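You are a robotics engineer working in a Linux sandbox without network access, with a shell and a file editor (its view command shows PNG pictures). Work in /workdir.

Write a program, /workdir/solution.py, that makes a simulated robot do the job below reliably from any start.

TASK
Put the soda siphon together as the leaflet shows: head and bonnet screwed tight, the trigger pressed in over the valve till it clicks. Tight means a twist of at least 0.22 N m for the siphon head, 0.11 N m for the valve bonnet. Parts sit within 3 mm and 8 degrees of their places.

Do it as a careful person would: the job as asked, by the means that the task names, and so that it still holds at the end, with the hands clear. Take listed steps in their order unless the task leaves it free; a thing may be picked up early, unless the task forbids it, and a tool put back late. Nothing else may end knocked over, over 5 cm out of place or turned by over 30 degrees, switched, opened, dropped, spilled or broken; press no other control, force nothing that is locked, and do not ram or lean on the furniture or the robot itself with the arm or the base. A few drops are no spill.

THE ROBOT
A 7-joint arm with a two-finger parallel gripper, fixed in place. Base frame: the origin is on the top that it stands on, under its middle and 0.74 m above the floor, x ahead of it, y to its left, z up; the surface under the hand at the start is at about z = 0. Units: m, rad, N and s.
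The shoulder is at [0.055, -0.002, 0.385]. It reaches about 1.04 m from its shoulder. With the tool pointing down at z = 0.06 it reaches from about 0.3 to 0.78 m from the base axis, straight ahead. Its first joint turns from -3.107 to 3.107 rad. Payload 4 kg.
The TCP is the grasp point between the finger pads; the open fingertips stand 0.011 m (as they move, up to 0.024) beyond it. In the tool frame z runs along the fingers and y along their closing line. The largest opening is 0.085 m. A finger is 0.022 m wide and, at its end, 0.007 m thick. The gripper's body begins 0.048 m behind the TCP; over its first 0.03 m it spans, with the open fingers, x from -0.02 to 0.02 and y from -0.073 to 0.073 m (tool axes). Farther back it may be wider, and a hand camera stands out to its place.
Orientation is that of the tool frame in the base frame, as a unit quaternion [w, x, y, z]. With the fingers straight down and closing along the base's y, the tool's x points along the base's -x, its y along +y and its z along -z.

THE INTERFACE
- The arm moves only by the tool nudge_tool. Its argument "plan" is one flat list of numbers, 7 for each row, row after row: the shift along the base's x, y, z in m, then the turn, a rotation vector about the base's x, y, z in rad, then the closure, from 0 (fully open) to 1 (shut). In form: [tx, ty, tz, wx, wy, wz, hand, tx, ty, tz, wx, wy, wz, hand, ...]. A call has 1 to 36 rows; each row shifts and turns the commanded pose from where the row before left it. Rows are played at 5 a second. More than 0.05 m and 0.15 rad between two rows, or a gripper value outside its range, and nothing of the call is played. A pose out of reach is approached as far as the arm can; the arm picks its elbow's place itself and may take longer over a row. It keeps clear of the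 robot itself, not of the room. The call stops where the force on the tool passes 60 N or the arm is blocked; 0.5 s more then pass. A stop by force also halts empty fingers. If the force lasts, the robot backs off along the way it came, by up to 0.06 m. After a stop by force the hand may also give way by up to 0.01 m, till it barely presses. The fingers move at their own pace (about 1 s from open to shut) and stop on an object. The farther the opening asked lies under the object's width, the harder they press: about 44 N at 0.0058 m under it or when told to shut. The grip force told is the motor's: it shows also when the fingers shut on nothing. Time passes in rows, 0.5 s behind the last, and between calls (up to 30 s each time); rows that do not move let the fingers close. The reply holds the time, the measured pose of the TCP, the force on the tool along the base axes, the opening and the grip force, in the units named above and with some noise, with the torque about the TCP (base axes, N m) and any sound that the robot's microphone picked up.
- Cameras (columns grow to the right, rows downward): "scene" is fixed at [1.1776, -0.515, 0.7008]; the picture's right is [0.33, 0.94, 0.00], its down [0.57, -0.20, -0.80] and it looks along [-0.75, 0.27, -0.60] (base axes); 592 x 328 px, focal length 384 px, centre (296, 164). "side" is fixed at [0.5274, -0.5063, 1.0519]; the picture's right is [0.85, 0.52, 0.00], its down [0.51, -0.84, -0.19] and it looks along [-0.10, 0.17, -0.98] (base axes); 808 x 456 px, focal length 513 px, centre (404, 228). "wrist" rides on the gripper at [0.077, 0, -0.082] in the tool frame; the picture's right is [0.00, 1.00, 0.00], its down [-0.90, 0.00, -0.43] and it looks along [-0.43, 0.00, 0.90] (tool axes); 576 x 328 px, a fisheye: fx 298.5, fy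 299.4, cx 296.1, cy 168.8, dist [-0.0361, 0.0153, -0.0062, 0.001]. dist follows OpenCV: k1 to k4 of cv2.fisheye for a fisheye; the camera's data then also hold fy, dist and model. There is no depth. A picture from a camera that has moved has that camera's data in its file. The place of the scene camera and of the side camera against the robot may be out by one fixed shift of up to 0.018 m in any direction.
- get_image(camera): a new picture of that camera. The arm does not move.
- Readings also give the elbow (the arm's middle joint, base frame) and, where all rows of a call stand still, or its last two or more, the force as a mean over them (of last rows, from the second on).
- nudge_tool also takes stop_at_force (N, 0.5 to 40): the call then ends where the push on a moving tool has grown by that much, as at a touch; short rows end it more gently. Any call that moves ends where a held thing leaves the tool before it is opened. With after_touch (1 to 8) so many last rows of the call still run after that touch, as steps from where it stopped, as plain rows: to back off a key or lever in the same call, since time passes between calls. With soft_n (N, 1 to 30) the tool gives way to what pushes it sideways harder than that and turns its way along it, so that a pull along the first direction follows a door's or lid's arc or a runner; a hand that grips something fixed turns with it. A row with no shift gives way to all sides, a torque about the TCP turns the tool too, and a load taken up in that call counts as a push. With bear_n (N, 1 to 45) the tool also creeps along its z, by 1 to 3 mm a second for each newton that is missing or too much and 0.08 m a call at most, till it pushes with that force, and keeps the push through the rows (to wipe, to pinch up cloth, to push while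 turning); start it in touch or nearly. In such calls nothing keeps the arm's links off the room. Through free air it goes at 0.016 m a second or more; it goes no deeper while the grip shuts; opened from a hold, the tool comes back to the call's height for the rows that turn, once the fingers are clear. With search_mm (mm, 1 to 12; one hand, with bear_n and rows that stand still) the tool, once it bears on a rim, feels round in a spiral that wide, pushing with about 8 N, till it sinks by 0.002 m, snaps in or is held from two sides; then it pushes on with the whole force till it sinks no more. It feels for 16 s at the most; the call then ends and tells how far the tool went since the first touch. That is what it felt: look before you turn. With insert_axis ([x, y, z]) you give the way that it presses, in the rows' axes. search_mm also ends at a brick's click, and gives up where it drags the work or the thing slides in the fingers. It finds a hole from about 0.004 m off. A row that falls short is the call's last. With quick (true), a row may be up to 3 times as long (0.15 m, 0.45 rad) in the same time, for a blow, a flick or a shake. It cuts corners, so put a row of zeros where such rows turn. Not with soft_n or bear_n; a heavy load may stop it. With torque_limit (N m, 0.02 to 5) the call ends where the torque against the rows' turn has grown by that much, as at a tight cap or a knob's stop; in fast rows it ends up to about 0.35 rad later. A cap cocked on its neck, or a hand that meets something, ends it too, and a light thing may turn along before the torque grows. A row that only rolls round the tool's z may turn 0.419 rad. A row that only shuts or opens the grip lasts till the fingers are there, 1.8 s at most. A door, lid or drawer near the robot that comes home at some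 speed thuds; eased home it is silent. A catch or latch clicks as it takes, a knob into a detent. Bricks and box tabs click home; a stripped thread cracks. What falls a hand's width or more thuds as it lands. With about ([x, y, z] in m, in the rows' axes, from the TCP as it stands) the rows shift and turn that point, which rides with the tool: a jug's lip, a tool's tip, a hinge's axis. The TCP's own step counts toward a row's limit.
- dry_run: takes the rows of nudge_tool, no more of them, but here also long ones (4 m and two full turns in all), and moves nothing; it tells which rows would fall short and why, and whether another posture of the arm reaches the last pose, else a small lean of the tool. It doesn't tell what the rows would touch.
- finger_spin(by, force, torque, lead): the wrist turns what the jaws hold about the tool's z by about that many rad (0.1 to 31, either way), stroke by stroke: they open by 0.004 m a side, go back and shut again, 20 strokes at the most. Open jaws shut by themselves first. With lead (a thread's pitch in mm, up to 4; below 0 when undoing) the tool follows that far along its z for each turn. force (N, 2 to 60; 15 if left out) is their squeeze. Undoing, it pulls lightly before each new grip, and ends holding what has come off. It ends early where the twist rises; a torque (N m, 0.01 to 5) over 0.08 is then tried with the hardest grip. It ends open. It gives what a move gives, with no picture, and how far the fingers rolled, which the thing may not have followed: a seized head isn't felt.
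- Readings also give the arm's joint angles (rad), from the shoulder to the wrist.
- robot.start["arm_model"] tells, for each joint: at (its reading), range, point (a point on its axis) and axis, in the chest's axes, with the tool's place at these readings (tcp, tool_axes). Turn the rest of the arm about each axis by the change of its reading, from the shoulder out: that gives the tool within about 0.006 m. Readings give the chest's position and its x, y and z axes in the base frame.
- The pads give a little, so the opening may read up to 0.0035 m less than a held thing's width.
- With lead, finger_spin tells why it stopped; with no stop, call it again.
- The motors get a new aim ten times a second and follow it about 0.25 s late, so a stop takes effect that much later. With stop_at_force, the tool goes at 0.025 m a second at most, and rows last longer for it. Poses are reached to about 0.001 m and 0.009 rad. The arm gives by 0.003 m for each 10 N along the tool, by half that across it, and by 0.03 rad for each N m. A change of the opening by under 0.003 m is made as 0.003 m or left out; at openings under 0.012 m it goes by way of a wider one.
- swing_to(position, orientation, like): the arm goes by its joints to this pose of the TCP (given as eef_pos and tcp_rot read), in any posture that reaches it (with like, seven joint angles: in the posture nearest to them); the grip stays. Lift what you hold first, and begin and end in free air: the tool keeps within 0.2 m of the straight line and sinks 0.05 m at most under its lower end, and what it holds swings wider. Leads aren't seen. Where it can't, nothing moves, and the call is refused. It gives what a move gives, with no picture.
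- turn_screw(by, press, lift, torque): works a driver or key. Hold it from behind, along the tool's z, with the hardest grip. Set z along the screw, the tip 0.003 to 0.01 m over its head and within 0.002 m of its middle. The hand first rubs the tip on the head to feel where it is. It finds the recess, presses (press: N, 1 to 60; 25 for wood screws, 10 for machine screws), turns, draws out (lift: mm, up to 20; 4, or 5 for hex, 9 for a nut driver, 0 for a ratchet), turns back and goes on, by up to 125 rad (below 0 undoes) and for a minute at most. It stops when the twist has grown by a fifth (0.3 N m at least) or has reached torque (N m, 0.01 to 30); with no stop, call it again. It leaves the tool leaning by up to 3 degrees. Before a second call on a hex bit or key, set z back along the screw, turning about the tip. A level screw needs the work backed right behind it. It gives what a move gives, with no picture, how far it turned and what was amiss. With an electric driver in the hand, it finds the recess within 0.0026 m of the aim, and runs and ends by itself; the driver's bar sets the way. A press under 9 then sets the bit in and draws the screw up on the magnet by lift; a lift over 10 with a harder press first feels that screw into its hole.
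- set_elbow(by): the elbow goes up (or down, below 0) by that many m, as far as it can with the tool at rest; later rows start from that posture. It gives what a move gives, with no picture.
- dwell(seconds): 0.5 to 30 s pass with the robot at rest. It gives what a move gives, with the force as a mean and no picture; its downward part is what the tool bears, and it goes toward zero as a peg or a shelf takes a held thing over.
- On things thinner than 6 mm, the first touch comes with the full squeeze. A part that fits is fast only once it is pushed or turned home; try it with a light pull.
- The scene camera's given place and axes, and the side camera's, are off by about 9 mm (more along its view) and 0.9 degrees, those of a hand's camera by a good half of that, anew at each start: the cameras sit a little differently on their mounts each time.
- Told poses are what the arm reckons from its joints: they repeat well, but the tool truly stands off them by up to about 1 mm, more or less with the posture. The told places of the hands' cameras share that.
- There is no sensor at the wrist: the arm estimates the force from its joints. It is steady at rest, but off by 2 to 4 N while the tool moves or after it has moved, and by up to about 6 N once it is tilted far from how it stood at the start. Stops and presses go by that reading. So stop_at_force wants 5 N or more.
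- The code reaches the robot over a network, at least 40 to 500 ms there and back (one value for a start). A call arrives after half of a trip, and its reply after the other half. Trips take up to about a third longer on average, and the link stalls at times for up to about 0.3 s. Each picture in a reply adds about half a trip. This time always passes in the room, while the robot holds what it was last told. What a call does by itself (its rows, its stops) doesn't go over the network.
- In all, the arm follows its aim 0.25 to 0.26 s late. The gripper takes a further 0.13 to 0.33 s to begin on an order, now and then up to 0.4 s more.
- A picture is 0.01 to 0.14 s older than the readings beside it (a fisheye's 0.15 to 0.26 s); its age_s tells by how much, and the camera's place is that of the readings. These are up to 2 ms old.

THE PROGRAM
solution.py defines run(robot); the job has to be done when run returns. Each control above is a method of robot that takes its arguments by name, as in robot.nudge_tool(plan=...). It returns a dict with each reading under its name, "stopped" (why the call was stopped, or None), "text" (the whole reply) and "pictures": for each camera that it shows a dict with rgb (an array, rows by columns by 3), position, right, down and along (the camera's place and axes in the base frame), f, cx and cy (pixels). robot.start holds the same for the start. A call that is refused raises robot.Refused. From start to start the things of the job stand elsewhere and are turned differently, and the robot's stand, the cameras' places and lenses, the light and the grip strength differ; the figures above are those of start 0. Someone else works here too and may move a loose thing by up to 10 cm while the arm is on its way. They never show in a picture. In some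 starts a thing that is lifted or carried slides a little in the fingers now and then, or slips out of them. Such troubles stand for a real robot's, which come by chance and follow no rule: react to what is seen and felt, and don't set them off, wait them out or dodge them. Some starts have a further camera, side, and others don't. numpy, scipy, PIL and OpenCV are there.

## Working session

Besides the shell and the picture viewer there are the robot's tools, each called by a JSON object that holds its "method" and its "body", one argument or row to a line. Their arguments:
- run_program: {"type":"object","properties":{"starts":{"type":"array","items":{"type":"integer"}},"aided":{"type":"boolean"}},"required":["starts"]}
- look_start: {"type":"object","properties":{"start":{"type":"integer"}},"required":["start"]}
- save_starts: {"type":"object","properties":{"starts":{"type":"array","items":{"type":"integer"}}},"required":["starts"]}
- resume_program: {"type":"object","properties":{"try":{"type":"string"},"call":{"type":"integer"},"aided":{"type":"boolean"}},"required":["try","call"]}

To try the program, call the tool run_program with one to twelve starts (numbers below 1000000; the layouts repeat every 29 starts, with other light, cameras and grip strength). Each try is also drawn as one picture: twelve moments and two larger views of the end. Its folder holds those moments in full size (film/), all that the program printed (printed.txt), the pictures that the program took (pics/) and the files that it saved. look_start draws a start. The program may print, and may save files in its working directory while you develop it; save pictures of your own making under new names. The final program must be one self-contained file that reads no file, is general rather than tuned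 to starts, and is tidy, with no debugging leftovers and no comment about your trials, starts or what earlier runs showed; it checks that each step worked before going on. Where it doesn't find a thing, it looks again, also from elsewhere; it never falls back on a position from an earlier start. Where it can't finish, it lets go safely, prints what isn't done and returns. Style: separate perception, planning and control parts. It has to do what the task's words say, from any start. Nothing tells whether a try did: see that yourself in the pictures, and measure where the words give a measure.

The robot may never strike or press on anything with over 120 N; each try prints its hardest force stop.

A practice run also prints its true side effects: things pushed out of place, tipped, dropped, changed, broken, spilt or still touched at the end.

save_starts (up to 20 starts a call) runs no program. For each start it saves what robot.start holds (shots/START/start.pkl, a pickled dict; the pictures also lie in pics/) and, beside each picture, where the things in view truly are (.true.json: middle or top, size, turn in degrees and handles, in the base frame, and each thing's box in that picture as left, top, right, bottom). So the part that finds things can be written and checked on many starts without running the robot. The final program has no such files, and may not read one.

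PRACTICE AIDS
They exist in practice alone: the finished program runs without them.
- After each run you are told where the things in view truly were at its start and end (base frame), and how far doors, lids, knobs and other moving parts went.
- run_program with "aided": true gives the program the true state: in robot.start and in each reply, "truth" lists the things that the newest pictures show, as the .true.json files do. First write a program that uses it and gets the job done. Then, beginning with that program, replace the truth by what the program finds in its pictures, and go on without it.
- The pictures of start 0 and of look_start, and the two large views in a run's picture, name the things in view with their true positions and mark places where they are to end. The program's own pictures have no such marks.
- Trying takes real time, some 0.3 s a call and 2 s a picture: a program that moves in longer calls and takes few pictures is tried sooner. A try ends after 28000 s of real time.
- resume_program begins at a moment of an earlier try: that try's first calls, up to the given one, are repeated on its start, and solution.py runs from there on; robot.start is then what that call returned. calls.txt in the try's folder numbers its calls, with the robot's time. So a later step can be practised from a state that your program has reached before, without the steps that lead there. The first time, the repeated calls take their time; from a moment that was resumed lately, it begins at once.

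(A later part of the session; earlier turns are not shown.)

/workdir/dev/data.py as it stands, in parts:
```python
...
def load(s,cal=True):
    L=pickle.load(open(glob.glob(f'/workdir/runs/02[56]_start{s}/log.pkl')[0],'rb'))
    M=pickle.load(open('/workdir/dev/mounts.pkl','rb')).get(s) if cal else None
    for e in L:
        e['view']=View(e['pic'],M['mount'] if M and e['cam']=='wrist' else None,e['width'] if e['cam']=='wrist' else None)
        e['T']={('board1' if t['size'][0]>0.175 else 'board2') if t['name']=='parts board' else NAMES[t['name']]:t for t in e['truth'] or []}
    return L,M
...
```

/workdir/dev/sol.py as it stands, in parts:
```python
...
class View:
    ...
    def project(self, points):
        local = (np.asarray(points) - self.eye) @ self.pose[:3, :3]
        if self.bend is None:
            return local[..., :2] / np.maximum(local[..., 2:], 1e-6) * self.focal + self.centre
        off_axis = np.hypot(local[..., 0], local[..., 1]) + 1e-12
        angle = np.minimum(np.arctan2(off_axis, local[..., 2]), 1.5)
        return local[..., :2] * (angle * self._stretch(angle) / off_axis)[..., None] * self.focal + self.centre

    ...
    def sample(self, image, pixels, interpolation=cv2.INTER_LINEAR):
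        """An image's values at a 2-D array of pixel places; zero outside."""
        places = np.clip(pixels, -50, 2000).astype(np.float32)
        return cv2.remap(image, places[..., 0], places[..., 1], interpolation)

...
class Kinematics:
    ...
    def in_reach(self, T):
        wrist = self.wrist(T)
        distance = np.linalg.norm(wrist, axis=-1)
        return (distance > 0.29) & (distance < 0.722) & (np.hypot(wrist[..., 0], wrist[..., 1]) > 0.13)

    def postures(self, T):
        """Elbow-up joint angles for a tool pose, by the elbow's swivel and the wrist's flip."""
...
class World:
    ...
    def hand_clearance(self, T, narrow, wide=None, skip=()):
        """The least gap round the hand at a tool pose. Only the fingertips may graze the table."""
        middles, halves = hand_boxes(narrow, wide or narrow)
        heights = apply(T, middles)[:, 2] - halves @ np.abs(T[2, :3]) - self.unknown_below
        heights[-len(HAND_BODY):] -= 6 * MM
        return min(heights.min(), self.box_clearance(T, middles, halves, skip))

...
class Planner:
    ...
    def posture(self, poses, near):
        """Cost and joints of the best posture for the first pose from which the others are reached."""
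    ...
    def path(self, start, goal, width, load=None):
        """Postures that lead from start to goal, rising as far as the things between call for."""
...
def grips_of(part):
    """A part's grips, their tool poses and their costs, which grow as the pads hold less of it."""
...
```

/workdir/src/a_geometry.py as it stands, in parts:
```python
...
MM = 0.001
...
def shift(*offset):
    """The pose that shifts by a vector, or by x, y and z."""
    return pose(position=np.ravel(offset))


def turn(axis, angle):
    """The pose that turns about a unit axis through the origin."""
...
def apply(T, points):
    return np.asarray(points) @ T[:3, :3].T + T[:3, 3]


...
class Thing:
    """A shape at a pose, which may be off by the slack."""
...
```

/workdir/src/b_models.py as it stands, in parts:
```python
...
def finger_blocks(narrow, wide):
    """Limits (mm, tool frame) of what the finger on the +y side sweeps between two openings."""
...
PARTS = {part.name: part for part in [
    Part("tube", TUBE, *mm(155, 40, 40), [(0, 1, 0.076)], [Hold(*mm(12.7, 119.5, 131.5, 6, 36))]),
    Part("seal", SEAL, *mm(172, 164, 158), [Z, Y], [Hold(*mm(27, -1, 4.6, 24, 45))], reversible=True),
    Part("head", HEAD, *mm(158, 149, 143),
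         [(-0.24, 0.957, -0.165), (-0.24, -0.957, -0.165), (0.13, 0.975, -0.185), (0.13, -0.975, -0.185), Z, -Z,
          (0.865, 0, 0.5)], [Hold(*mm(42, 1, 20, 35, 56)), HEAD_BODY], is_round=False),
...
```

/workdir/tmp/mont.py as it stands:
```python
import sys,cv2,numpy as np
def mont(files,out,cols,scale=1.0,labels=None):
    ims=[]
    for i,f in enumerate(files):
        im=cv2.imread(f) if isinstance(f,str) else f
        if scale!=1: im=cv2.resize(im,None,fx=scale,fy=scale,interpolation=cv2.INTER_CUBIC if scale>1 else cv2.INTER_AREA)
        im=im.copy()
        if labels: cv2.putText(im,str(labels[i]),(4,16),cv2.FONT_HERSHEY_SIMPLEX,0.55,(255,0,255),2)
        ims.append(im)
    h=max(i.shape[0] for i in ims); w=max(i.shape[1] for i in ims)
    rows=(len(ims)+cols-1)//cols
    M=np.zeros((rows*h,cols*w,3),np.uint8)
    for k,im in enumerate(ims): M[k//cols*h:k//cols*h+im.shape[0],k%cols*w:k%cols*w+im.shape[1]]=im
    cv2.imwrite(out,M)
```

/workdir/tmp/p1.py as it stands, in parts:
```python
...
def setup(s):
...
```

```bash
cd /workdir && cat dev/data.py dev/truth.py dev/collect.py tmp/p1.py tmp/f1.py tmp/f3.py tmp/f4.py tmp/par.sh
```

```text
import sys,glob,pickle,json,time,os,copy; sys.path[:0]=['/workdir/tmp','/workdir/dev']
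from sol import *; import sol
from mont import mont
import truth as TR
np.set_printoptions(precision=2,suppress=True,linewidth=200)
STARTS=[0,1,2,3,4,5,6,7,8,9,12,14,16,19]
NAMES={'dip tube':'tube','neck seal':'seal','siphon head':'head','valve stem':'stem','valve spring':'spring','valve bonnet':'bonnet','siphon trigger':'trigger','siphon bottle':'bottle','leaflet':'leaflet'}
def load(s,cal=True):
    L=pickle.load(open(glob.glob(f'/workdir/runs/02[56]_start{s}/log.pkl')[0],'rb'))
    M=pickle.load(open('/workdir/dev/mounts.pkl','rb')).get(s) if cal else None
    for e in L:
        e['view']=View(e['pic'],M['mount'] if M and e['cam']=='wrist' else None,e['width'] if e['cam']=='wrist' else None)
        e['T']={('board1' if t['size'][0]>0.175 else 'board2') if t['name']=='parts board' else NAMES[t['name']]:t for t in e['truth'] or []}
    return L,M
def alltruth(L):
    T={}
    for e in L[::-1]: T.update(e['T'])
    return T
def tpose(n,t,sh):
    d=radians; Rm=turn(Z,d(t['yaw']))
    if n=='head' and t['tilt']>45: Rm=Rm@turn(Y,d(11))@turn(X,d(99.5))@turn(Z,-.045)
    elif t['tilt']>45: Rm=Rm@turn(X,d(t['tilt']))
    return shift(t['centre'])@Rm@shift(-sh.middle)
def overlay(view,things,mid=None,half=None,size=400,screens=(),draw=True):
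    if mid is None: mid=things[0].middle
    if half is None: half=1.15*things[0].shape.radius
    z=mid-view.eye; d=np.linalg.norm(z); A=axes_along(z,view.pose[:3,0]); g=(np.arange(size)+.5)/size*2*half-half
    P=mid+g[None,:,None]*A[:,0]+g[:,None,None]*A[:,1]; im=view.sample(view.rgb,view.project(P),cv2.INTER_CUBIC)[...,::-1].copy()
    for t in things if draw else ():
        p,_=t.shape.outline(apply(inverse(t.pose),view.eye),half/40); p=apply(t.pose,p)
        for o in list(things)+list(screens):
            if o is not t and len(p): p=p[~o.hides(p,view.eye)]
        Q=(p-view.eye)@A; Q=Q[:,:2]/Q[:,2:]*d
        for x,y in (Q+half)/(2*half)*size-.5:
            if abs(x)<5000 and abs(y)<5000: cv2.circle(im,(int(x*8),int(y*8)),6,(255,0,255),-1,cv2.LINE_AA,3)
    return im
def mx(M): return np.r_[M[:3,3]*1000,rotvec_between(np.eye(4),M)*1000]
SH=dict(tube=TUBE,seal=SEAL,head=HEAD,stem=STEM,spring=SPRING,bonnet=BONNET,trigger=TRIGGER)
FX=dict(bottle=BOTTLE,holder=HOLDER,board1=TUBE_BOARD,board2=PIN_BOARD,leaflet=LEAFLET)
def fixtures(M): return {n:Thing(sh,M[n]@(shift(0,.005,0) if n=='leaflet' else np.eye(4))) for n,sh in FX.items()}
FN={'board1':'tube board','board2':'pin board'}
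def perr(n,A,B):
    sh=SH.get(n) or FX[n]; d=np.linalg.norm(apply(A,sh.middle)-apply(B,sh.middle))*1000
    if n in('head','trigger') or n in FX and n!='bottle': a=np.linalg.norm(rotvec_between(A,B))
    else:
        a=acos(np.clip(A[:3,2]@B[:3,2],-1,1))
        if n in('seal','spring'): a=min(a,pi-a)
    return d,np.degrees(a)
import json,glob,pickle
def truth(s):
    th={}
    for f in glob.glob(f'/workdir/shots/{s}/pics/*.true.json'):
        for t in json.load(open(f))['things']:
            n=t['name']
            if n=='parts board': n='board1' if t['size'][0]>0.175 else 'board2'
            th[n]=t
    return th
def start(s): return pickle.load(open(f'/workdir/shots/{s}/start.pkl','rb'))


import json, pickle, os, re, sys, time
sys.path.insert(0,'/workdir/dev')
import truth as TR
def part_pose(n,t):
    d=radians; Rm=turn(Z,d(t['yaw'])); sh={'dip tube':TUBE,'neck seal':SEAL,'valve stem':STEM,'valve spring':SPRING,'siphon head':HEAD,'valve bonnet':BONNET,'siphon trigger':TRIGGER,'board1':TUBE_BOARD,'board2':PIN_BOARD,'leaflet':LEAFLET}[n]
    if n=='siphon head' and t['tilt']>45: Rm=Rm@turn(Y,d(11))@turn(X,d(99.5))
    elif t['tilt']>45: Rm=Rm@turn(X,d(t['tilt']))
    return Thing(sh,shift(t['centre'])@Rm@shift(-sh.middle),4*MM)
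def run(robot):
    s=int(re.search(r'start(\d+)',os.getcwd()).group(1))%29
    arm=Arm(robot); world=World(); kin=Kinematics(robot.start); pl=Planner(kin,world); mv=Mover(arm,pl)
    bx,by,byaw=json.load(open('/workdir/dev/bottles.json'))[str(s)]; B=shift(bx,by,0)@turn(Z,radians(byaw))
    world.things['bottle']=Thing(BOTTLE,B); world.things['holder']=Thing(HOLDER,B); world.things['leaflet']=Thing(LEAFLET,B@shift(0,0.28,0),0.04)
    world.wall=(B[:3,1],B[:3,1]@B[:3,3]+0.45)
    T0=TR.truth(s)
    for n,t in T0.items():
        if n!='siphon bottle': world.things[n]=part_pose(n,t)
    log=[]
    def pic(tag,cam='wrist'):
        r=robot.get_image(camera=cam); log.append(dict(tag=tag,cam=cam,pic=r['pictures'][cam],tool=arm.pose,width=arm.width,aim=arm.aim,q=arm.joints,truth=r.get('truth')))
    def down(a): return turn(Z,a)@turn(X,pi)
    out=atan2(by,bx-0.06)
    try:
        for z,yaws in ((0.34,(135,45,-45,-135)),(0.205,(-135,-45,45,135))):
            for a in yaws:
                mv.travel(shift(bx,by,z)@down(out+radians(a))); pic(f'over{z}')
            if z>0.3:
                for w in (0.04,0.014): arm.set_opening(w); pic('finger')
                arm.set_opening(0.085)
        def look(tag,target,dist,slants,n,skip=()):
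            dirs=[]
            for i in range(n):
                t0=time.time()
                for T,q in pl.viewpoints(target,dist,slants,arm.joints,arm.width,dirs,skip):
                    try: mv.travel(T,q); break
                    except Setback as e: print(tag,e)
                else: print(tag,'no view'); return
                pic(tag); dirs.append(unit((T@HAND_CAMERA)[:3,3]-target))
        for sx in (-0.27,0.27):
            look('survey',apply(B,[sx,-0.03,0.03]),0.36,(0.25,0.45),2,skip=list(T0))
        for n in ('dip tube','neck seal','siphon head','valve stem','valve spring','valve bonnet','siphon trigger'):
            look(n,np.array(T0[n]['centre'])+(0.04*Z if n=='dip tube' else 0),0.18,(0.5,0.3,0.7),2,skip=(n,'board1') if n in('dip tube',) else (n,))
        pic('end','scene')
    finally:
        pickle.dump(log,open('log.pkl','wb'))
    e=np.array([l['tool'][:3,3]-l['aim'][:3,3] for l in log])*1000; print('err',e.mean(0).round(2),e.std(0).round(2),'cpu',round(time.process_time()))
import sys; sys.path[:0]=['dev','tmp']
from data import *
BJ=json.load(open('dev/bottles.json'))
for p in PARTS.values():
    t0=time.time(); g=grips_of(p); 
def setup(s):
    st=TR.start(s); w=World(); w.unknown_below=0; kin=Kinematics(st); pl=Planner(kin,w); h=Handler(pl); T=TR.truth(s)
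    bx,by,byaw=BJ[str(s)]; B=shift(bx,by,0)@turn(Z,radians(byaw))
    w.things['bottle']=Thing(BOTTLE,B); w.things['holder']=Thing(HOLDER,B); w.things['leaflet']=Thing(LEAFLET,B@shift(0,0.28,0),0.004); w.wall=(B[:3,1],B[:3,1]@B[:3,3]+0.45)
    for n,t in T.items():
        n=NAMES.get(n,n)
        if n in SH: P=tpose(n,t,SH[n]); w.things[n]=Thing(SH[n],shift(0,0,max(0,-SH[n].lowest(P)))@P)
        elif n!='bottle': P=tpose(n,t,FX[n]); P[2,3]=0; w.things[FN.get(n,n)]=Thing(FX[n],P)
    return st,w,pl,h,B
if __name__=='__main__':
  for s in map(int,sys.argv[1].split(',')):
    st,w,pl,h,B=setup(s); q=pl.posture([shift(B[0,3],B[1,3],.3)@turn(X,pi)],np.array(st['joint angles']))[1]; out=[]
    for n,p in PARTS.items():
        t0=time.time(); S=B@shift(-.0318*(n=='trigger'),0,p.release); targets=[S@turn(Z,a) for a in circle(1 if n=='trigger' else 24)]; rise=p.entry-p.release+.012
        if n in w.things:
            src=w.things[n].pose; tr=h.transfer(p,src,targets,0,rise,q); tag=''
            if not tr:
                tr=h.stopover(p,src,[apply(B,[x,-.13,0]) for x in (-.13,.13)],targets,0,rise,q); tag='*'
            out.append(f"{n[:4]}{tag} "+(f"a{np.degrees(tr.grip.style[0]):.0f} t{np.degrees(pi-tilt_of(tr.source@tr.grip.tool)):.0f} g{tr.grip.cost:.1f} c{tr.cost:.1f}" if tr else 'NONE')+f' {time.time()-t0:.0f}s')
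        w.things[n]=Thing(p.shape,B@shift(-.0318*(n=='trigger'),0,p.seat))
    print(s,' | '.join(out),flush=True)
import sys; sys.path[:0]=['dev','tmp']
from data import *
for s in (map(int,sys.argv[1].split(',')) if len(sys.argv)>1 else STARTS):
    L,M=load(s); F=fixtures(M); V=[e['view'] for e in L[:14] if e['tag']!='finger']; w=World(); f=Finder(w); t0=time.time()
    w.things['bottle']=F['bottle']; w.things['holder']=F['holder']; f.table.update(V,[]); out=[]
    for n in ('leaflet','board2','board1'):
        th,q=f.fixture(FN.get(n,n),V); w.things[FN.get(n,n)]=th; out.append('%s %.2f %.1f/%.0f'%(n,q,*perr(n,th.pose,F[n].pose)))
    f.table.update(V,[w.things['leaflet']]); t1=time.time()
    T=alltruth(L[:14][::-1])
    for n in ('tube','head','trigger','bonnet','seal','stem','spring'):
        th,q=f.part(PARTS[n],V)
        if th: w.things[n]=th
        out.append('%s %.2f %.1f/%.0f'%(n[:4],q,*perr(n,th.pose,tpose(n,T[n],SH[n]))) if th and n in T else n+' none')
    print(s,' | '.join(out),round(t1-t0),round(time.time()-t1),flush=True)
import sys; sys.path[:0]=['dev','tmp']
from data import *
ims=[]
for s in map(int,sys.argv[1].split(',')):
    L,M=load(s); F=fixtures(M); w=World(); f=Finder(w); out=[]; t0=time.time()
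    for n,t in F.items(): w.things[FN.get(n,n)]=t
    for n in (sys.argv[2].split(',') if len(sys.argv)>2 else ('tube','head','trigger','bonnet','seal','stem','spring')):
        E=[e for e in L if NAMES.get(e['tag'])==n and n in e['T']]
        if len(E)<2 or E[0]['T'][n]['centre']!=E[1]['T'][n]['centre']: out.append(n[:4]+' moved'); continue
        P=tpose(n,E[-1]['T'][n],SH[n]); th,q=f.part(PARTS[n],[e['view'] for e in E],P[:3,3])
        out.append('%s %.2f %.1f/%.0f'%(n[:4],q,*perr(n,th.pose,P)) if th else n+' none')
        if th: ims+=[overlay(e['view'],[th],size=290,half=1.3*SH[n].radius) for e in E]
    print(s,' | '.join(out),round(time.time()-t0),flush=True)
mont(ims,'tmp/m1.png',6)
import sys; sys.path[:0]=['dev','tmp']
from data import *
B=json.load(open('dev/bottles.json'))
for s in range(29):
    st=TR.start(s); out=[]; t0=time.time()
    for n,p in st['pictures'].items():
        v=View(p,None,st['width'] if n=='wrist' else None); w=World(); w.things={}; th,q=Finder(w).fixture('bottle',[v])
        out.append(f"{n} {q:.2f} {np.linalg.norm(th.pose[:2,3]-B[str(s)][:2])*1000:.0f}" if th else n+' -')
    print(s,' | '.join(out),round(time.time()-t0,1))
#!/bin/bash
export OMP_NUM_THREADS=1; cd /workdir; s=$1; shift; (python $s 0,1,2,3,4,5,6 "$@" > tmp/a.txt 2>&1 & python $s 7,8,9,12,14,16,19 "$@" > tmp/b.txt 2>&1; wait); cat tmp/a.txt tmp/b.txt
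```

View /workdir/start0/pics/000_scene.png

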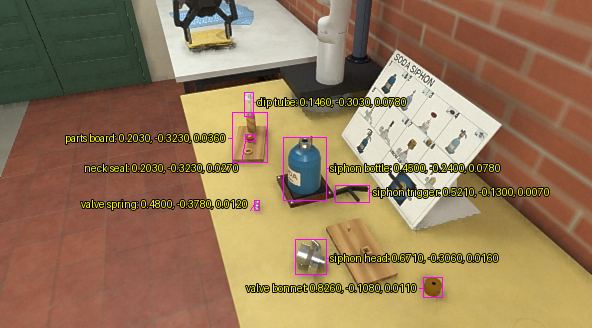

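View /workdir/tmp/leaf.png

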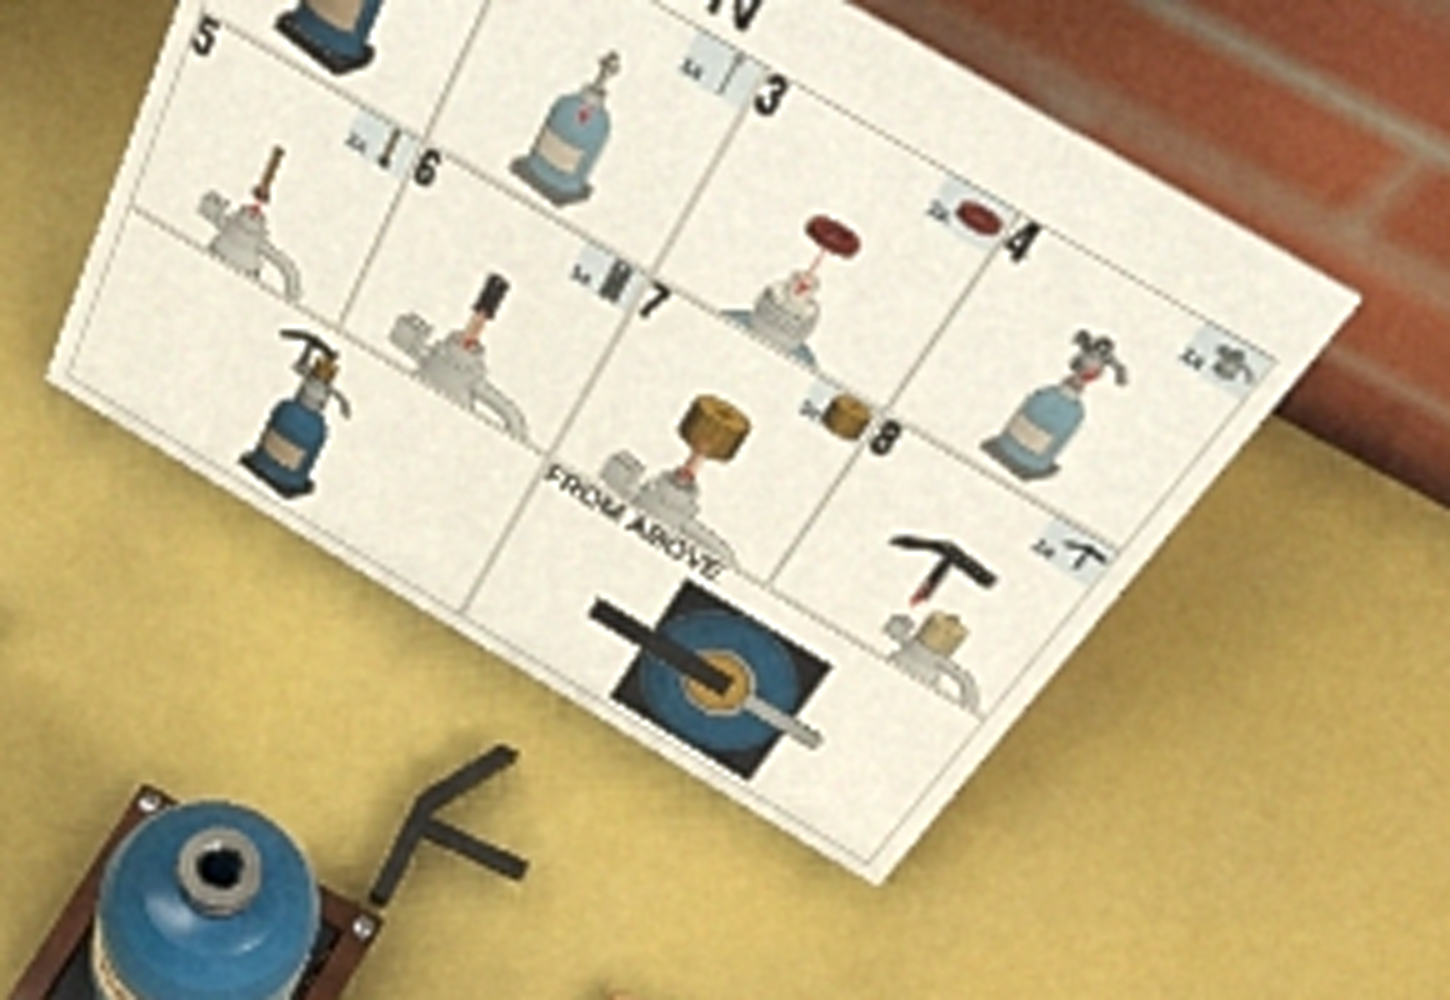

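```bash
cd /workdir && cat dev/bottles.json; echo; ls runs; OMP_NUM_THREADS=1 timeout 500 python tmp/p1.py 0,1
```

```text
{"0": [0.45, -0.24, 0.0], "1": [0.5, -0.14, 0.0], "2": [0.29, -0.488, -45.0], "3": [0.55, -0.01, 180.0], "4": [0.5, -0.24, 0.0], "5": [0.45, -0.14, 0.0], "6": [0.48, 0.04, 180], "7": [0.255, -0.453, -45.0], "8": [0.5, -0.24, 0.0], "9": [0.4, -0.24, 0.0], "10": [0.4, -0.24, 0.0], "11": [0.4, -0.14, 0.0], "12": [0.55, 0.19, 180.0], "13": [0.45, -0.24, 0.0], "14": [0.5, -0.14, 0.0], "15": [0.504, -0.232, 0], "16": [0.3, -0.42, -45], "17": [0.5, -0.19, 0.0], "18": [0.396, -0.248, 0], "19": [0.452, 0.255, 45.0], "20": [0.45, -0.24, 0.0], "21": [0.55, -0.24, 0.0], "22": [0.4, -0.19, 0.0], "23": [0.4, -0.14, 0.0], "24": [0.564, -0.152, 0], "25": [0.55, 0.19, 180.0], "26": [0.55, -0.14, 0.0], "27": [0.45, -0.24, 0.0], "28": [0.325, -0.453, -45.0]}
003_start0
004_start0
005_start8
006_start8
007_start8
008_start8
009_start8
010_start8
011_start8
012_start8
013_start8
014_start8
015_start8
016_start8
017_start8
018_start8
019_start8
020_start8
021_start8
022_start8
023_start8
024_start8
025_start0
025_start3
026_start1
026_start12
026_start14
026_start16
026_start19
026_start2
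026_start4
026_start5
026_start6
026_start7
026_start8
026_start9
0 tube a0 t0 g0.0 c0.8 0s | seal a0 t0 g0.0 c1.3 0s | head a85 t20 g0.0 c2.1 0s | stem a15 t15 g0.2 c1.1 0s | spri a0 t0 g0.0 c0.6 0s | bonn a15 t15 g0.2 c1.3 0s | trig* a120 t30 g1.6 c4.4 19s
1 tube a0 t0 g0.0 c0.7 0s | seal a0 t0 g0.0 c1.4 0s | head a85 t14 g0.0 c2.0 1s | stem* a108 t13 g1.2 c3.0 0s | spri a0 t0 g0.0 c1.8 0s | bonn a15 t15 g0.2 c0.9 0s | trig* a30 t62 g1.0 c3.6 22s
```

```bash
cd /workdir && cat > tmp/p2.py <<'EOF'
import sys; sys.path[:0]=['dev','tmp']
from p1 import *
s=int(sys.argv[1]); st,w,pl,h,B=setup(s); q=pl.posture([shift(B[0,3],B[1,3],.3)@turn(X,pi)],np.array(st['joint angles']))[1]
for n,p in PARTS.items():
    if n!='trigger': w.things[n]=Thing(p.shape,B@shift(0,0,p.seat))
p=PARTS['trigger']; src=w.things['trigger'].pose; print(src)
S=B@shift(-.0318,0,p.release); rise=p.entry-p.release+.012
grips,tools,costs=grips_of(p)
for g in grips:
    if g.hold is not p.holds[0] or g.style[3]: continue
    T=src@g.tool; P=S@g.tool
    if T[2,2]>0: continue
    print(np.degrees(g.style[0]).round(),g.style[1],g.style[2],'cost %.2f'%g.cost,'free',g.is_free,'pickgap %.1f'%(1000*w.hand_clearance(T,g.hold.width,g.hold.opening,('trigger',))),'place %.1f'%(1000*w.hand_clearance(P,g.hold.width,g.hold.opening,('trigger',))),'reach',h.kinematics.in_reach(P),len(h.kinematics.postures(P)), g.tool[:3,3]*1000, g.tool[:3,2])
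EOF
OMP_NUM_THREADS=1 python tmp/p2.py 0 | head -150
```

```text
[[ 0.09  0.   -1.    0.55]
 [-1.    0.   -0.09 -0.13]
 [ 0.    1.    0.    0.01]
 [ 0.    0.    0.    1.  ]]
0.0 0.0 0.0 cost 0.00 free False pickgap -55.0 place -5.9 reach True 9 [ 0.    0.   38.69] [-0. -0. -1.]
0.0 0.0 0.002 cost 0.04 free False pickgap -55.0 place -5.8 reach True 9 [ 0.    0.   40.69] [-0. -0. -1.]
0.0 0.0 0.005 cost 0.10 free False pickgap -55.0 place -2.8 reach True 9 [ 0.    0.   43.69] [-0. -0. -1.]
0.0 0.0 0.011 cost 0.22 free False pickgap -55.0 place -0.3 reach True 9 [ 0.    0.   49.69] [-0. -0. -1.]
15.0 0.0 0.0 cost 0.00 free False pickgap -75.1 place -5.8 reach True 9 [ 0.    3.77 40.7 ] [-0.   -0.26 -0.97]
15.0 0.0 0.002 cost 0.04 free False pickgap -75.1 place -4.4 reach True 9 [ 0.    3.77 42.7 ] [-0.   -0.26 -0.97]
15.0 0.0 0.005 cost 0.10 free False pickgap -75.1 place -2.5 reach True 9 [ 0.    3.77 45.7 ] [-0.   -0.26 -0.97]
15.0 0.0 0.011 cost 0.35 free False pickgap -75.1 place -0.3 reach True 9 [ 0.    3.77 51.7 ] [-0.   -0.26 -0.97]
30.0 0.0 0.0 cost 0.00 free False pickgap -44.3 place -5.8 reach True 10 [ 0.    7.02 40.88] [-0.   -0.5  -0.87]
30.0 0.0 0.002 cost 0.04 free False pickgap -44.3 place -4.2 reach True 10 [ 0.    7.02 42.88] [-0.   -0.5  -0.87]
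30.0 0.0 0.005 cost 0.10 free False pickgap -44.3 place -2.1 reach True 10 [ 0.    7.02 45.88] [-0.   -0.5  -0.87]
30.0 0.0 0.011 cost 0.35 free False pickgap -44.3 place -0.3 reach True 10 [ 0.    7.02 51.88] [-0.   -0.5  -0.87]
30.0 0.002 0.0 cost 0.08 free False pickgap -42.3 place -4.9 reach True 10 [ 0.    9.02 40.88] [-0.   -0.5  -0.87]
30.0 0.002 0.002 cost 0.12 free False pickgap -42.3 place -4.2 reach True 10 [ 0.    9.02 42.88] [-0.   -0.5  -0.87]
30.0 0.002 0.005 cost 0.18 free False pickgap -42.3 place -2.6 reach True 10 [ 0.    9.02 45.88] [-0.   -0.5  -0.87]
30.0 0.002 0.011 cost 0.57 free False pickgap -42.3 place -0.1 reach True 10 [ 0.    9.02 51.88] [-0.   -0.5  -0.87]
30.0 0.004 0.0 cost 0.16 free False pickgap -40.3 place -4.2 reach True 10 [ 0.   11.02 40.88] [-0.   -0.5  -0.87]
30.0 0.004 0.002 cost 0.20 free False pickgap -40.3 place -4.2 reach True 10 [ 0.   11.02 42.88] [-0.   -0.5  -0.87]
30.0 0.004 0.005 cost 0.26 free False pickgap -40.3 place -2.4 reach True 10 [ 0.   11.02 45.88] [-0.   -0.5  -0.87]
30.0 0.004 0.011 cost 0.78 free False pickgap -40.3 place 0.1 reach True 10 [ 0.   11.02 51.88] [-0.   -0.5  -0.87]
30.0 0.006 0.0 cost 0.24 free False pickgap -38.3 place -4.2 reach True 10 [ 0.   13.02 40.88] [-0.   -0.5  -0.87]
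30.0 0.006 0.002 cost 0.28 free False pickgap -38.3 place -3.2 reach True 10 [ 0.   13.02 42.88] [-0.   -0.5  -0.87]
30.0 0.006 0.005 cost 0.34 free False pickgap -38.3 place -1.6 reach True 10 [ 0.   13.02 45.88] [-0.   -0.5  -0.87]
30.0 0.006 0.011 cost 0.99 free False pickgap -38.3 place 0.3 reach True 10 [ 0.   13.02 51.88] [-0.   -0.5  -0.87]
30.0 0.008 0.0 cost 0.59 free False pickgap -36.3 place -3.9 reach True 10 [ 0.   15.02 40.88] [-0.   -0.5  -0.87]
30.0 0.008 0.002 cost 0.63 free False pickgap -36.3 place -2.9 reach True 10 [ 0.   15.02 42.88] [-0.   -0.5  -0.87]
30.0 0.008 0.005 cost 0.69 free False pickgap -36.3 place -1.2 reach True 10 [ 0.   15.02 45.88] [-0.   -0.5  -0.87]
30.0 0.008 0.011 cost 1.21 free False pickgap -36.3 place 1.0 reach True 10 [ 0.   15.02 51.88] [-0.   -0.5  -0.87]
45.0 0.0 0.0 cost 0.00 free False pickgap -10.5 place -5.8 reach True 10 [ 0.    9.68 39.24] [-0.   -0.71 -0.71]
45.0 0.0 0.002 cost 0.04 free False pickgap -10.5 place -5.3 reach True 10 [ 0.    9.68 41.24] [-0.   -0.71 -0.71]
45.0 0.0 0.005 cost 0.10 free False pickgap -10.5 place -3.2 reach True 10 [ 0.    9.68 44.24] [-0.   -0.71 -0.71]
45.0 0.0 0.011 cost 0.22 free False pickgap -10.5 place -0.3 reach True 10 [ 0.    9.68 50.24] [-0.   -0.71 -0.71]
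45.0 0.002 0.0 cost 0.08 free False pickgap -8.5 place -5.3 reach True 10 [ 0.   11.68 39.24] [-0.   -0.71 -0.71]
45.0 0.002 0.002 cost 0.12 free False pickgap -8.5 place -4.2 reach True 10 [ 0.   11.68 41.24] [-0.   -0.71 -0.71]
45.0 0.002 0.005 cost 0.18 free False pickgap -8.5 place -2.9 reach True 10 [ 0.   11.68 44.24] [-0.   -0.71 -0.71]
45.0 0.002 0.011 cost 0.43 free False pickgap -8.5 place -0.3 reach True 10 [ 0.   11.68 50.24] [-0.   -0.71 -0.71]
45.0 0.004 0.0 cost 0.16 free False pickgap -6.5 place -4.2 reach True 10 [ 0.   13.68 39.24] [-0.   -0.71 -0.71]
45.0 0.004 0.002 cost 0.20 free False pickgap -6.5 place -4.2 reach True 10 [ 0.   13.68 41.24] [-0.   -0.71 -0.71]
45.0 0.004 0.005 cost 0.26 free False pickgap -6.5 place -3.1 reach True 10 [ 0.   13.68 44.24] [-0.   -0.71 -0.71]
45.0 0.004 0.011 cost 0.71 free False pickgap -6.5 place -0.1 reach True 10 [ 0.   13.68 50.24] [-0.   -0.71 -0.71]
45.0 0.006 0.0 cost 0.24 free False pickgap -4.5 place -4.2 reach True 10 [ 0.   15.68 39.24] [-0.   -0.71 -0.71]
45.0 0.006 0.002 cost 0.28 free False pickgap -4.5 place -3.8 reach True 10 [ 0.   15.68 41.24] [-0.   -0.71 -0.71]
45.0 0.006 0.005 cost 0.34 free False pickgap -4.5 place -2.9 reach True 10 [ 0.   15.68 44.24] [-0.   -0.71 -0.71]
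45.0 0.006 0.011 cost 0.99 free False pickgap -4.5 place 0.2 reach True 10 [ 0.   15.68 50.24] [-0.   -0.71 -0.71]
45.0 0.008 0.0 cost 0.72 free False pickgap -2.5 place -3.8 reach True 10 [ 0.   17.68 39.24] [-0.   -0.71 -0.71]
45.0 0.008 0.002 cost 0.69 free False pickgap -2.5 place -2.9 reach True 10 [ 0.   17.68 41.24] [-0.   -0.71 -0.71]
45.0 0.008 0.005 cost 0.82 free False pickgap -2.5 place -1.6 reach True 10 [ 0.   17.68 44.24] [-0.   -0.71 -0.71]
45.0 0.008 0.011 cost 1.34 free False pickgap -2.5 place 0.4 reach True 10 [ 0.   17.68 50.24] [-0.   -0.71 -0.71]
60.0 0.0 0.0 cost 0.00 free False pickgap -5.8 place -5.8 reach True 7 [ 0.   14.08 35.87] [-0.   -0.87 -0.5 ]
60.0 0.0 0.002 cost 0.04 free False pickgap -5.8 place -5.1 reach True 8 [ 0.   14.08 37.87] [-0.   -0.87 -0.5 ]
60.0 0.0 0.005 cost 0.10 free False pickgap -5.8 place -3.7 reach True 8 [ 0.   14.08 40.87] [-0.   -0.87 -0.5 ]
60.0 0.0 0.011 cost 0.22 free False pickgap -5.8 place -0.3 reach True 8 [ 0.   14.08 46.87] [-0.   -0.87 -0.5 ]
60.0 0.002 0.0 cost 0.08 free False pickgap -3.8 place -4.3 reach True 7 [ 0.   16.08 35.87] [-0.   -0.87 -0.5 ]
60.0 0.002 0.002 cost 0.12 free False pickgap -3.8 place -4.2 reach True 8 [ 0.   16.08 37.87] [-0.   -0.87 -0.5 ]
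60.0 0.002 0.005 cost 0.18 free False pickgap -3.8 place -4.2 reach True 8 [ 0.   16.08 40.87] [-0.   -0.87 -0.5 ]
60.0 0.002 0.011 cost 0.30 free False pickgap -3.8 place -0.3 reach True 8 [ 0.   16.08 46.87] [-0.   -0.87 -0.5 ]
60.0 0.004 0.0 cost 0.16 free False pickgap -1.8 place -4.2 reach True 7 [ 0.   18.08 35.87] [-0.   -0.87 -0.5 ]
60.0 0.004 0.002 cost 0.20 free False pickgap -1.8 place -4.2 reach True 8 [ 0.   18.08 37.87] [-0.   -0.87 -0.5 ]
60.0 0.004 0.005 cost 0.26 free False pickgap -1.8 place -3.5 reach True 8 [ 0.   18.08 40.87] [-0.   -0.87 -0.5 ]
60.0 0.004 0.011 cost 0.71 free False pickgap -1.8 place -0.3 reach True 8 [ 0.   18.08 46.87] [-0.   -0.87 -0.5 ]
60.0 0.006 0.0 cost 0.51 free False pickgap 0.2 place -4.2 reach True 7 [ 0.   20.08 35.87] [-0.   -0.87 -0.5 ]
60.0 0.006 0.002 cost 0.61 free False pickgap 0.2 place -3.3 reach True 8 [ 0.   20.08 37.87] [-0.   -0.87 -0.5 ]
60.0 0.006 0.005 cost 0.67 free False pickgap 0.2 place -2.9 reach True 8 [ 0.   20.08 40.87] [-0.   -0.87 -0.5 ]
60.0 0.006 0.011 cost 1.13 free False pickgap 0.2 place -0.1 reach True 8 [ 0.   20.08 46.87] [-0.   -0.87 -0.5 ]
60.0 0.008 0.0 cost 1.12 free False pickgap 2.2 place -2.9 reach True 7 [ 0.   22.08 35.87] [-0.   -0.87 -0.5 ]
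60.0 0.008 0.002 cost 1.16 free False pickgap 2.2 place -2.9 reach True 8 [ 0.   22.08 37.87] [-0.   -0.87 -0.5 ]
60.0 0.008 0.005 cost 1.22 free False pickgap 2.2 place -1.6 reach True 8 [ 0.   22.08 40.87] [-0.   -0.87 -0.5 ]
60.0 0.008 0.011 cost 1.61 free False pickgap 2.2 place 0.1 reach True 8 [ 0.   22.08 46.87] [-0.   -0.87 -0.5 ]
72.0 0.0 0.0 cost 0.00 free False pickgap -3.1 place -5.4 reach True 5 [ 0.   16.79 32.09] [-0.   -0.95 -0.31]
72.0 0.0 0.002 cost 0.04 free False pickgap -3.1 place -4.8 reach True 5 [ 0.   16.79 34.09] [-0.   -0.95 -0.31]
72.0 0.0 0.005 cost 0.10 free False pickgap -3.1 place -4.2 reach True 5 [ 0.   16.79 37.09] [-0.   -0.95 -0.31]
72.0 0.0 0.011 cost 0.22 free False pickgap -3.1 place -1.4 reach True 5 [ 0.   16.79 43.09] [-0.   -0.95 -0.31]
72.0 0.002 0.0 cost 0.08 free False pickgap -1.1 place -4.2 reach True 5 [ 0.   18.79 32.09] [-0.   -0.95 -0.31]
72.0 0.002 0.002 cost 0.12 free False pickgap -1.1 place -4.2 reach True 5 [ 0.   18.79 34.09] [-0.   -0.95 -0.31]
72.0 0.002 0.005 cost 0.18 free False pickgap -1.1 place -4.2 reach True 5 [ 0.   18.79 37.09] [-0.   -0.95 -0.31]
72.0 0.002 0.011 cost 0.30 free False pickgap -1.1 place -1.2 reach True 5 [ 0.   18.79 43.09] [-0.   -0.95 -0.31]
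72.0 0.004 0.0 cost 0.16 free False pickgap 0.9 place -4.2 reach True 5 [ 0.   20.79 32.09] [-0.   -0.95 -0.31]
72.0 0.004 0.002 cost 0.20 free False pickgap 0.9 place -4.2 reach True 5 [ 0.   20.79 34.09] [-0.   -0.95 -0.31]
72.0 0.004 0.005 cost 0.26 free False pickgap 0.9 place -3.7 reach True 5 [ 0.   20.79 37.09] [-0.   -0.95 -0.31]
72.0 0.004 0.011 cost 0.51 free False pickgap 0.9 place -1.4 reach True 5 [ 0.   20.79 43.09] [-0.   -0.95 -0.31]
72.0 0.006 0.0 cost 0.71 free True pickgap 2.9 place -3.4 reach True 5 [ 0.   22.79 32.09] [-0.   -0.95 -0.31]
72.0 0.006 0.002 cost 0.75 free False pickgap 2.9 place -2.9 reach True 5 [ 0.   22.79 34.09] [-0.   -0.95 -0.31]
72.0 0.006 0.005 cost 0.81 free False pickgap 2.9 place -2.9 reach True 5 [ 0.   22.79 37.09] [-0.   -0.95 -0.31]
72.0 0.006 0.011 cost 1.26 free False pickgap 2.9 place -1.5 reach True 5 [ 0.   22.79 43.09] [-0.   -0.95 -0.31]
72.0 0.008 0.0 cost 1.52 free True pickgap 4.9 place -3.3 reach True 5 [ 0.   24.79 32.09] [-0.   -0.95 -0.31]
72.0 0.008 0.002 cost 1.56 free False pickgap 4.9 place -2.4 reach True 5 [ 0.   24.79 34.09] [-0.   -0.95 -0.31]
72.0 0.008 0.005 cost 1.62 free False pickgap 4.9 place -1.6 reach True 5 [ 0.   24.79 37.09] [-0.   -0.95 -0.31]
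85.0 0.0 0.0 cost 0.00 free True pickgap -0.2 place -28.6 reach True 4 [ 0.   18.39 27.11] [-0.   -1.   -0.09]
85.0 0.0 0.002 cost 0.04 free False pickgap -0.2 place -26.6 reach True 4 [ 0.   18.39 29.11] [-0.   -1.   -0.09]
85.0 0.0 0.005 cost 0.10 free False pickgap -0.2 place -25.3 reach True 4 [ 0.   18.39 32.11] [-0.   -1.   -0.09]
85.0 0.0 0.011 cost 0.22 free False pickgap -0.2 place -25.8 reach True 5 [ 0.   18.39 38.11] [-0.   -1.   -0.09]
85.0 0.002 0.0 cost 0.08 free True pickgap 1.8 place -28.8 reach True 4 [ 0.   20.39 27.11] [-0.   -1.   -0.09]
85.0 0.002 0.002 cost 0.12 free False pickgap 1.8 place -27.0 reach True 4 [ 0.   20.39 29.11] [-0.   -1.   -0.09]
85.0 0.002 0.005 cost 0.18 free False pickgap 1.8 place -27.3 reach True 5 [ 0.   20.39 32.11] [-0.   -1.   -0.09]
85.0 0.002 0.011 cost 0.30 free False pickgap 1.8 place -27.6 reach True 5 [ 0.   20.39 38.11] [-0.   -1.   -0.09]
85.0 0.004 0.0 cost 0.16 free True pickgap 3.8 place -29.0 reach True 5 [ 0.   22.39 27.11] [-0.   -1.   -0.09]
85.0 0.004 0.002 cost 0.20 free False pickgap 3.8 place -29.0 reach True 5 [ 0.   22.39 29.11] [-0.   -1.   -0.09]
85.0 0.004 0.005 cost 0.26 free False pickgap 3.8 place -29.3 reach True 5 [ 0.   22.39 32.11] [-0.   -1.   -0.09]
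85.0 0.004 0.011 cost 0.38 free False pickgap 3.8 place -27.8 reach True 5 [ 0.   22.39 38.11] [-0.   -1.   -0.09]
85.0 0.006 0.0 cost 0.84 free True pickgap 5.8 place -30.9 reach True 5 [ 0.   24.39 27.11] [-0.   -1.   -0.09]
85.0 0.006 0.002 cost 0.81 free True pickgap 5.8 place -31.0 reach True 5 [ 0.   24.39 29.11] [-0.   -1.   -0.09]
85.0 0.006 0.005 cost 0.87 free False pickgap 5.8 place -31.3 reach True 5 [ 0.   24.39 32.11] [-0.   -1.   -0.09]
85.0 0.006 0.011 cost 1.26 free False pickgap 5.8 place -28.0 reach True 5 [ 0.   24.39 38.11] [-0.   -1.   -0.09]
95.0 0.0 0.0 cost 0.00 free False pickgap -0.2 place -42.0 reach True 3 [ 0.   18.39 30.89] [-0.   -1.    0.09]
95.0 0.0 0.002 cost 0.04 free False pickgap -0.2 place -44.0 reach True 3 [ 0.   18.39 28.89] [-0.   -1.    0.09]
95.0 0.0 0.005 cost 0.10 free True pickgap -0.2 place -45.8 reach True 3 [ 0.   18.39 25.89] [-0.   -1.    0.09]
95.0 0.0 0.011 cost 0.22 free True pickgap -0.2 place -46.3 reach True 3 [ 0.   18.39 19.89] [-0.   -1.    0.09]
95.0 0.002 0.0 cost 0.08 free False pickgap 1.8 place -42.7 reach True 3 [ 0.   20.39 30.89] [-0.   -1.    0.09]
95.0 0.002 0.002 cost 0.12 free False pickgap 1.8 place -43.9 reach True 3 [ 0.   20.39 28.89] [-0.   -1.    0.09]
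95.0 0.002 0.005 cost 0.18 free True pickgap 1.8 place -46.7 reach True 3 [ 0.   20.39 25.89] [-0.   -1.    0.09]
95.0 0.002 0.011 cost 0.30 free True pickgap 1.8 place -46.7 reach True 3 [ 0.   20.39 19.89] [-0.   -1.    0.09]
95.0 0.004 0.0 cost 0.16 free False pickgap 3.8 place -44.7 reach True 3 [ 0.   22.39 30.89] [-0.   -1.    0.09]
95.0 0.004 0.002 cost 0.20 free False pickgap 3.8 place -44.9 reach True 3 [ 0.   22.39 28.89] [-0.   -1.    0.09]
95.0 0.004 0.005 cost 0.26 free True pickgap 3.8 place -46.7 reach True 3 [ 0.   22.39 25.89] [-0.   -1.    0.09]
95.0 0.004 0.011 cost 0.38 free True pickgap 3.8 place -46.7 reach True 3 [ 0.   22.39 19.89] [-0.   -1.    0.09]
95.0 0.006 0.0 cost 0.84 free False pickgap 5.8 place -46.7 reach True 3 [ 0.   24.39 30.89] [-0.   -1.    0.09]
95.0 0.006 0.002 cost 0.81 free False pickgap 5.8 place -45.7 reach True 3 [ 0.   24.39 28.89] [-0.   -1.    0.09]
95.0 0.006 0.005 cost 0.87 free True pickgap 5.8 place -46.5 reach True 3 [ 0.   24.39 25.89] [-0.   -1.    0.09]
95.0 0.006 0.011 cost 1.26 free True pickgap 5.8 place -46.7 reach True 3 [ 0.   24.39 19.89] [-0.   -1.    0.09]
108.0 0.0 0.0 cost 0.00 free False pickgap -3.1 place -46.7 reach True 3 [ 0.   16.79 25.91] [-0.   -0.95  0.31]
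108.0 0.0 0.002 cost 0.04 free False pickgap -3.1 place -46.7 reach True 3 [ 0.   16.79 23.91] [-0.   -0.95  0.31]
108.0 0.0 0.005 cost 0.10 free True pickgap -3.1 place -44.9 reach True 3 [ 0.   16.79 20.91] [-0.   -0.95  0.31]
108.0 0.0 0.011 cost 0.22 free True pickgap -3.1 place -46.7 reach True 3 [ 0.   16.79 14.91] [-0.   -0.95  0.31]
108.0 0.002 0.0 cost 0.08 free False pickgap -1.1 place -46.7 reach True 3 [ 0.   18.79 25.91] [-0.   -0.95  0.31]
108.0 0.002 0.002 cost 0.12 free False pickgap -1.1 place -46.7 reach True 3 [ 0.   18.79 23.91] [-0.   -0.95  0.31]
108.0 0.002 0.005 cost 0.18 free True pickgap -1.1 place -45.5 reach True 3 [ 0.   18.79 20.91] [-0.   -0.95  0.31]
108.0 0.002 0.011 cost 0.30 free True pickgap -1.1 place -46.7 reach True 3 [ 0.   18.79 14.91] [-0.   -0.95  0.31]
108.0 0.004 0.0 cost 0.16 free False pickgap 0.9 place -46.7 reach True 3 [ 0.   20.79 25.91] [-0.   -0.95  0.31]
108.0 0.004 0.002 cost 0.20 free False pickgap 0.9 place -46.7 reach True 3 [ 0.   20.79 23.91] [-0.   -0.95  0.31]
108.0 0.004 0.005 cost 0.26 free True pickgap 0.9 place -46.1 reach True 3 [ 0.   20.79 20.91] [-0.   -0.95  0.31]
108.0 0.004 0.011 cost 0.51 free True pickgap 0.9 place -46.7 reach True 3 [ 0.   20.79 14.91] [-0.   -0.95  0.31]
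108.0 0.006 0.0 cost 0.71 free False pickgap 2.9 place -46.7 reach True 3 [ 0.   22.79 25.91] [-0.   -0.95  0.31]
108.0 0.006 0.002 cost 0.75 free False pickgap 2.9 place -46.7 reach True 3 [ 0.   22.79 23.91] [-0.   -0.95  0.31]
108.0 0.006 0.005 cost 0.81 free True pickgap 2.9 place -46.7 reach True 3 [ 0.   22.79 20.91] [-0.   -0.95  0.31]
108.0 0.006 0.011 cost 1.26 free True pickgap 2.9 place -46.7 reach True 3 [ 0.   22.79 14.91] [-0.   -0.95  0.31]
108.0 0.008 0.0 cost 1.52 free False pickgap 4.9 place -46.7 reach True 3 [ 0.   24.79 25.91] [-0.   -0.95  0.31]
108.0 0.008 0.002 cost 1.56 free False pickgap 4.9 place -46.7 reach True 3 [ 0.   24.79 23.91] [-0.   -0.95  0.31]
108.0 0.008 0.005 cost 1.62 free True pickgap 4.9 place -46.7 reach True 3 [ 0.   24.79 20.91] [-0.   -0.95  0.31]
120.0 0.0 0.0 cost 0.00 free False pickgap -5.8 place -46.7 reach True 2 [ 0.   14.08 22.13] [-0.   -0.87  0.5 ]
120.0 0.0 0.002 cost 0.04 free True pickgap -5.8 place -46.7 reach True 2 [ 0.   14.08 20.13] [-0.   -0.87  0.5 ]
120.0 0.0 0.005 cost 0.10 free True pickgap -5.8 place -46.5 reach True 2 [ 0.   14.08 17.13] [-0.   -0.87  0.5 ]
120.0 0.0 0.011 cost 0.22 free True pickgap -5.8 place -46.7 reach True 2 [ 0.   14.08 11.13] [-0.   -0.87  0.5 ]
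120.0 0.002 0.0 cost 0.08 free False pickgap -3.8 place -46.7 reach True 2 [ 0.   16.08 22.13] [-0.   -0.87  0.5 ]
120.0 0.002 0.002 cost 0.12 free True pickgap -3.8 place -46.7 reach True 2 [ 0.   16.08 20.13] [-0.   -0.87  0.5 ]
120.0 0.002 0.005 cost 0.18 free True pickgap -3.8 place -46.7 reach True 2 [ 0.   16.08 17.13] [-0.   -0.87  0.5 ]
120.0 0.002 0.011 cost 0.30 free True pickgap -3.8 place -46.0 reach True 2 [ 0.   16.08 11.13] [-0.   -0.87  0.5 ]
```

```bash
cd /workdir && cat > tmp/g1.py <<'EOF'
import sys; sys.path[:0]=['dev','tmp']
from data import *
ims=[]
for s in (0,8):
    L,M=load(s)
    for e in L:
        if e['tag']=='finger':
            v=e['view']; T=e['tool']; w=e['width']
            # rectified view on the plane x=+11mm of the tool frame
            g=np.arange(700)/700*0.11
            P=np.zeros((700,700,3)); P[...,0]=0.011; P[...,1]=g[None,:]-0.055; P[...,2]=0.04-g[:,None]
            im=v.sample(v.rgb,v.project(apply(T,P)),cv2.INTER_CUBIC)[...,::-1].copy()
            im=(255*(im/255.)**0.6).astype(np.uint8)
            for x0,x1,y0,y1,z0,z1 in finger_blocks(w,w):
                f=lambda y,z:(int((y*MM+0.055)/0.11*700),int((0.04-z*MM)/0.11*700))
                cv2.rectangle(im,f(y0,z0),f(y1,z1),(255,0,255),1)
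            ims.append(im)
mont(ims,'tmp/m1.png',2)
EOF
OMP_NUM_THREADS=1 python tmp/g1.py
```

```text
(no output)
```

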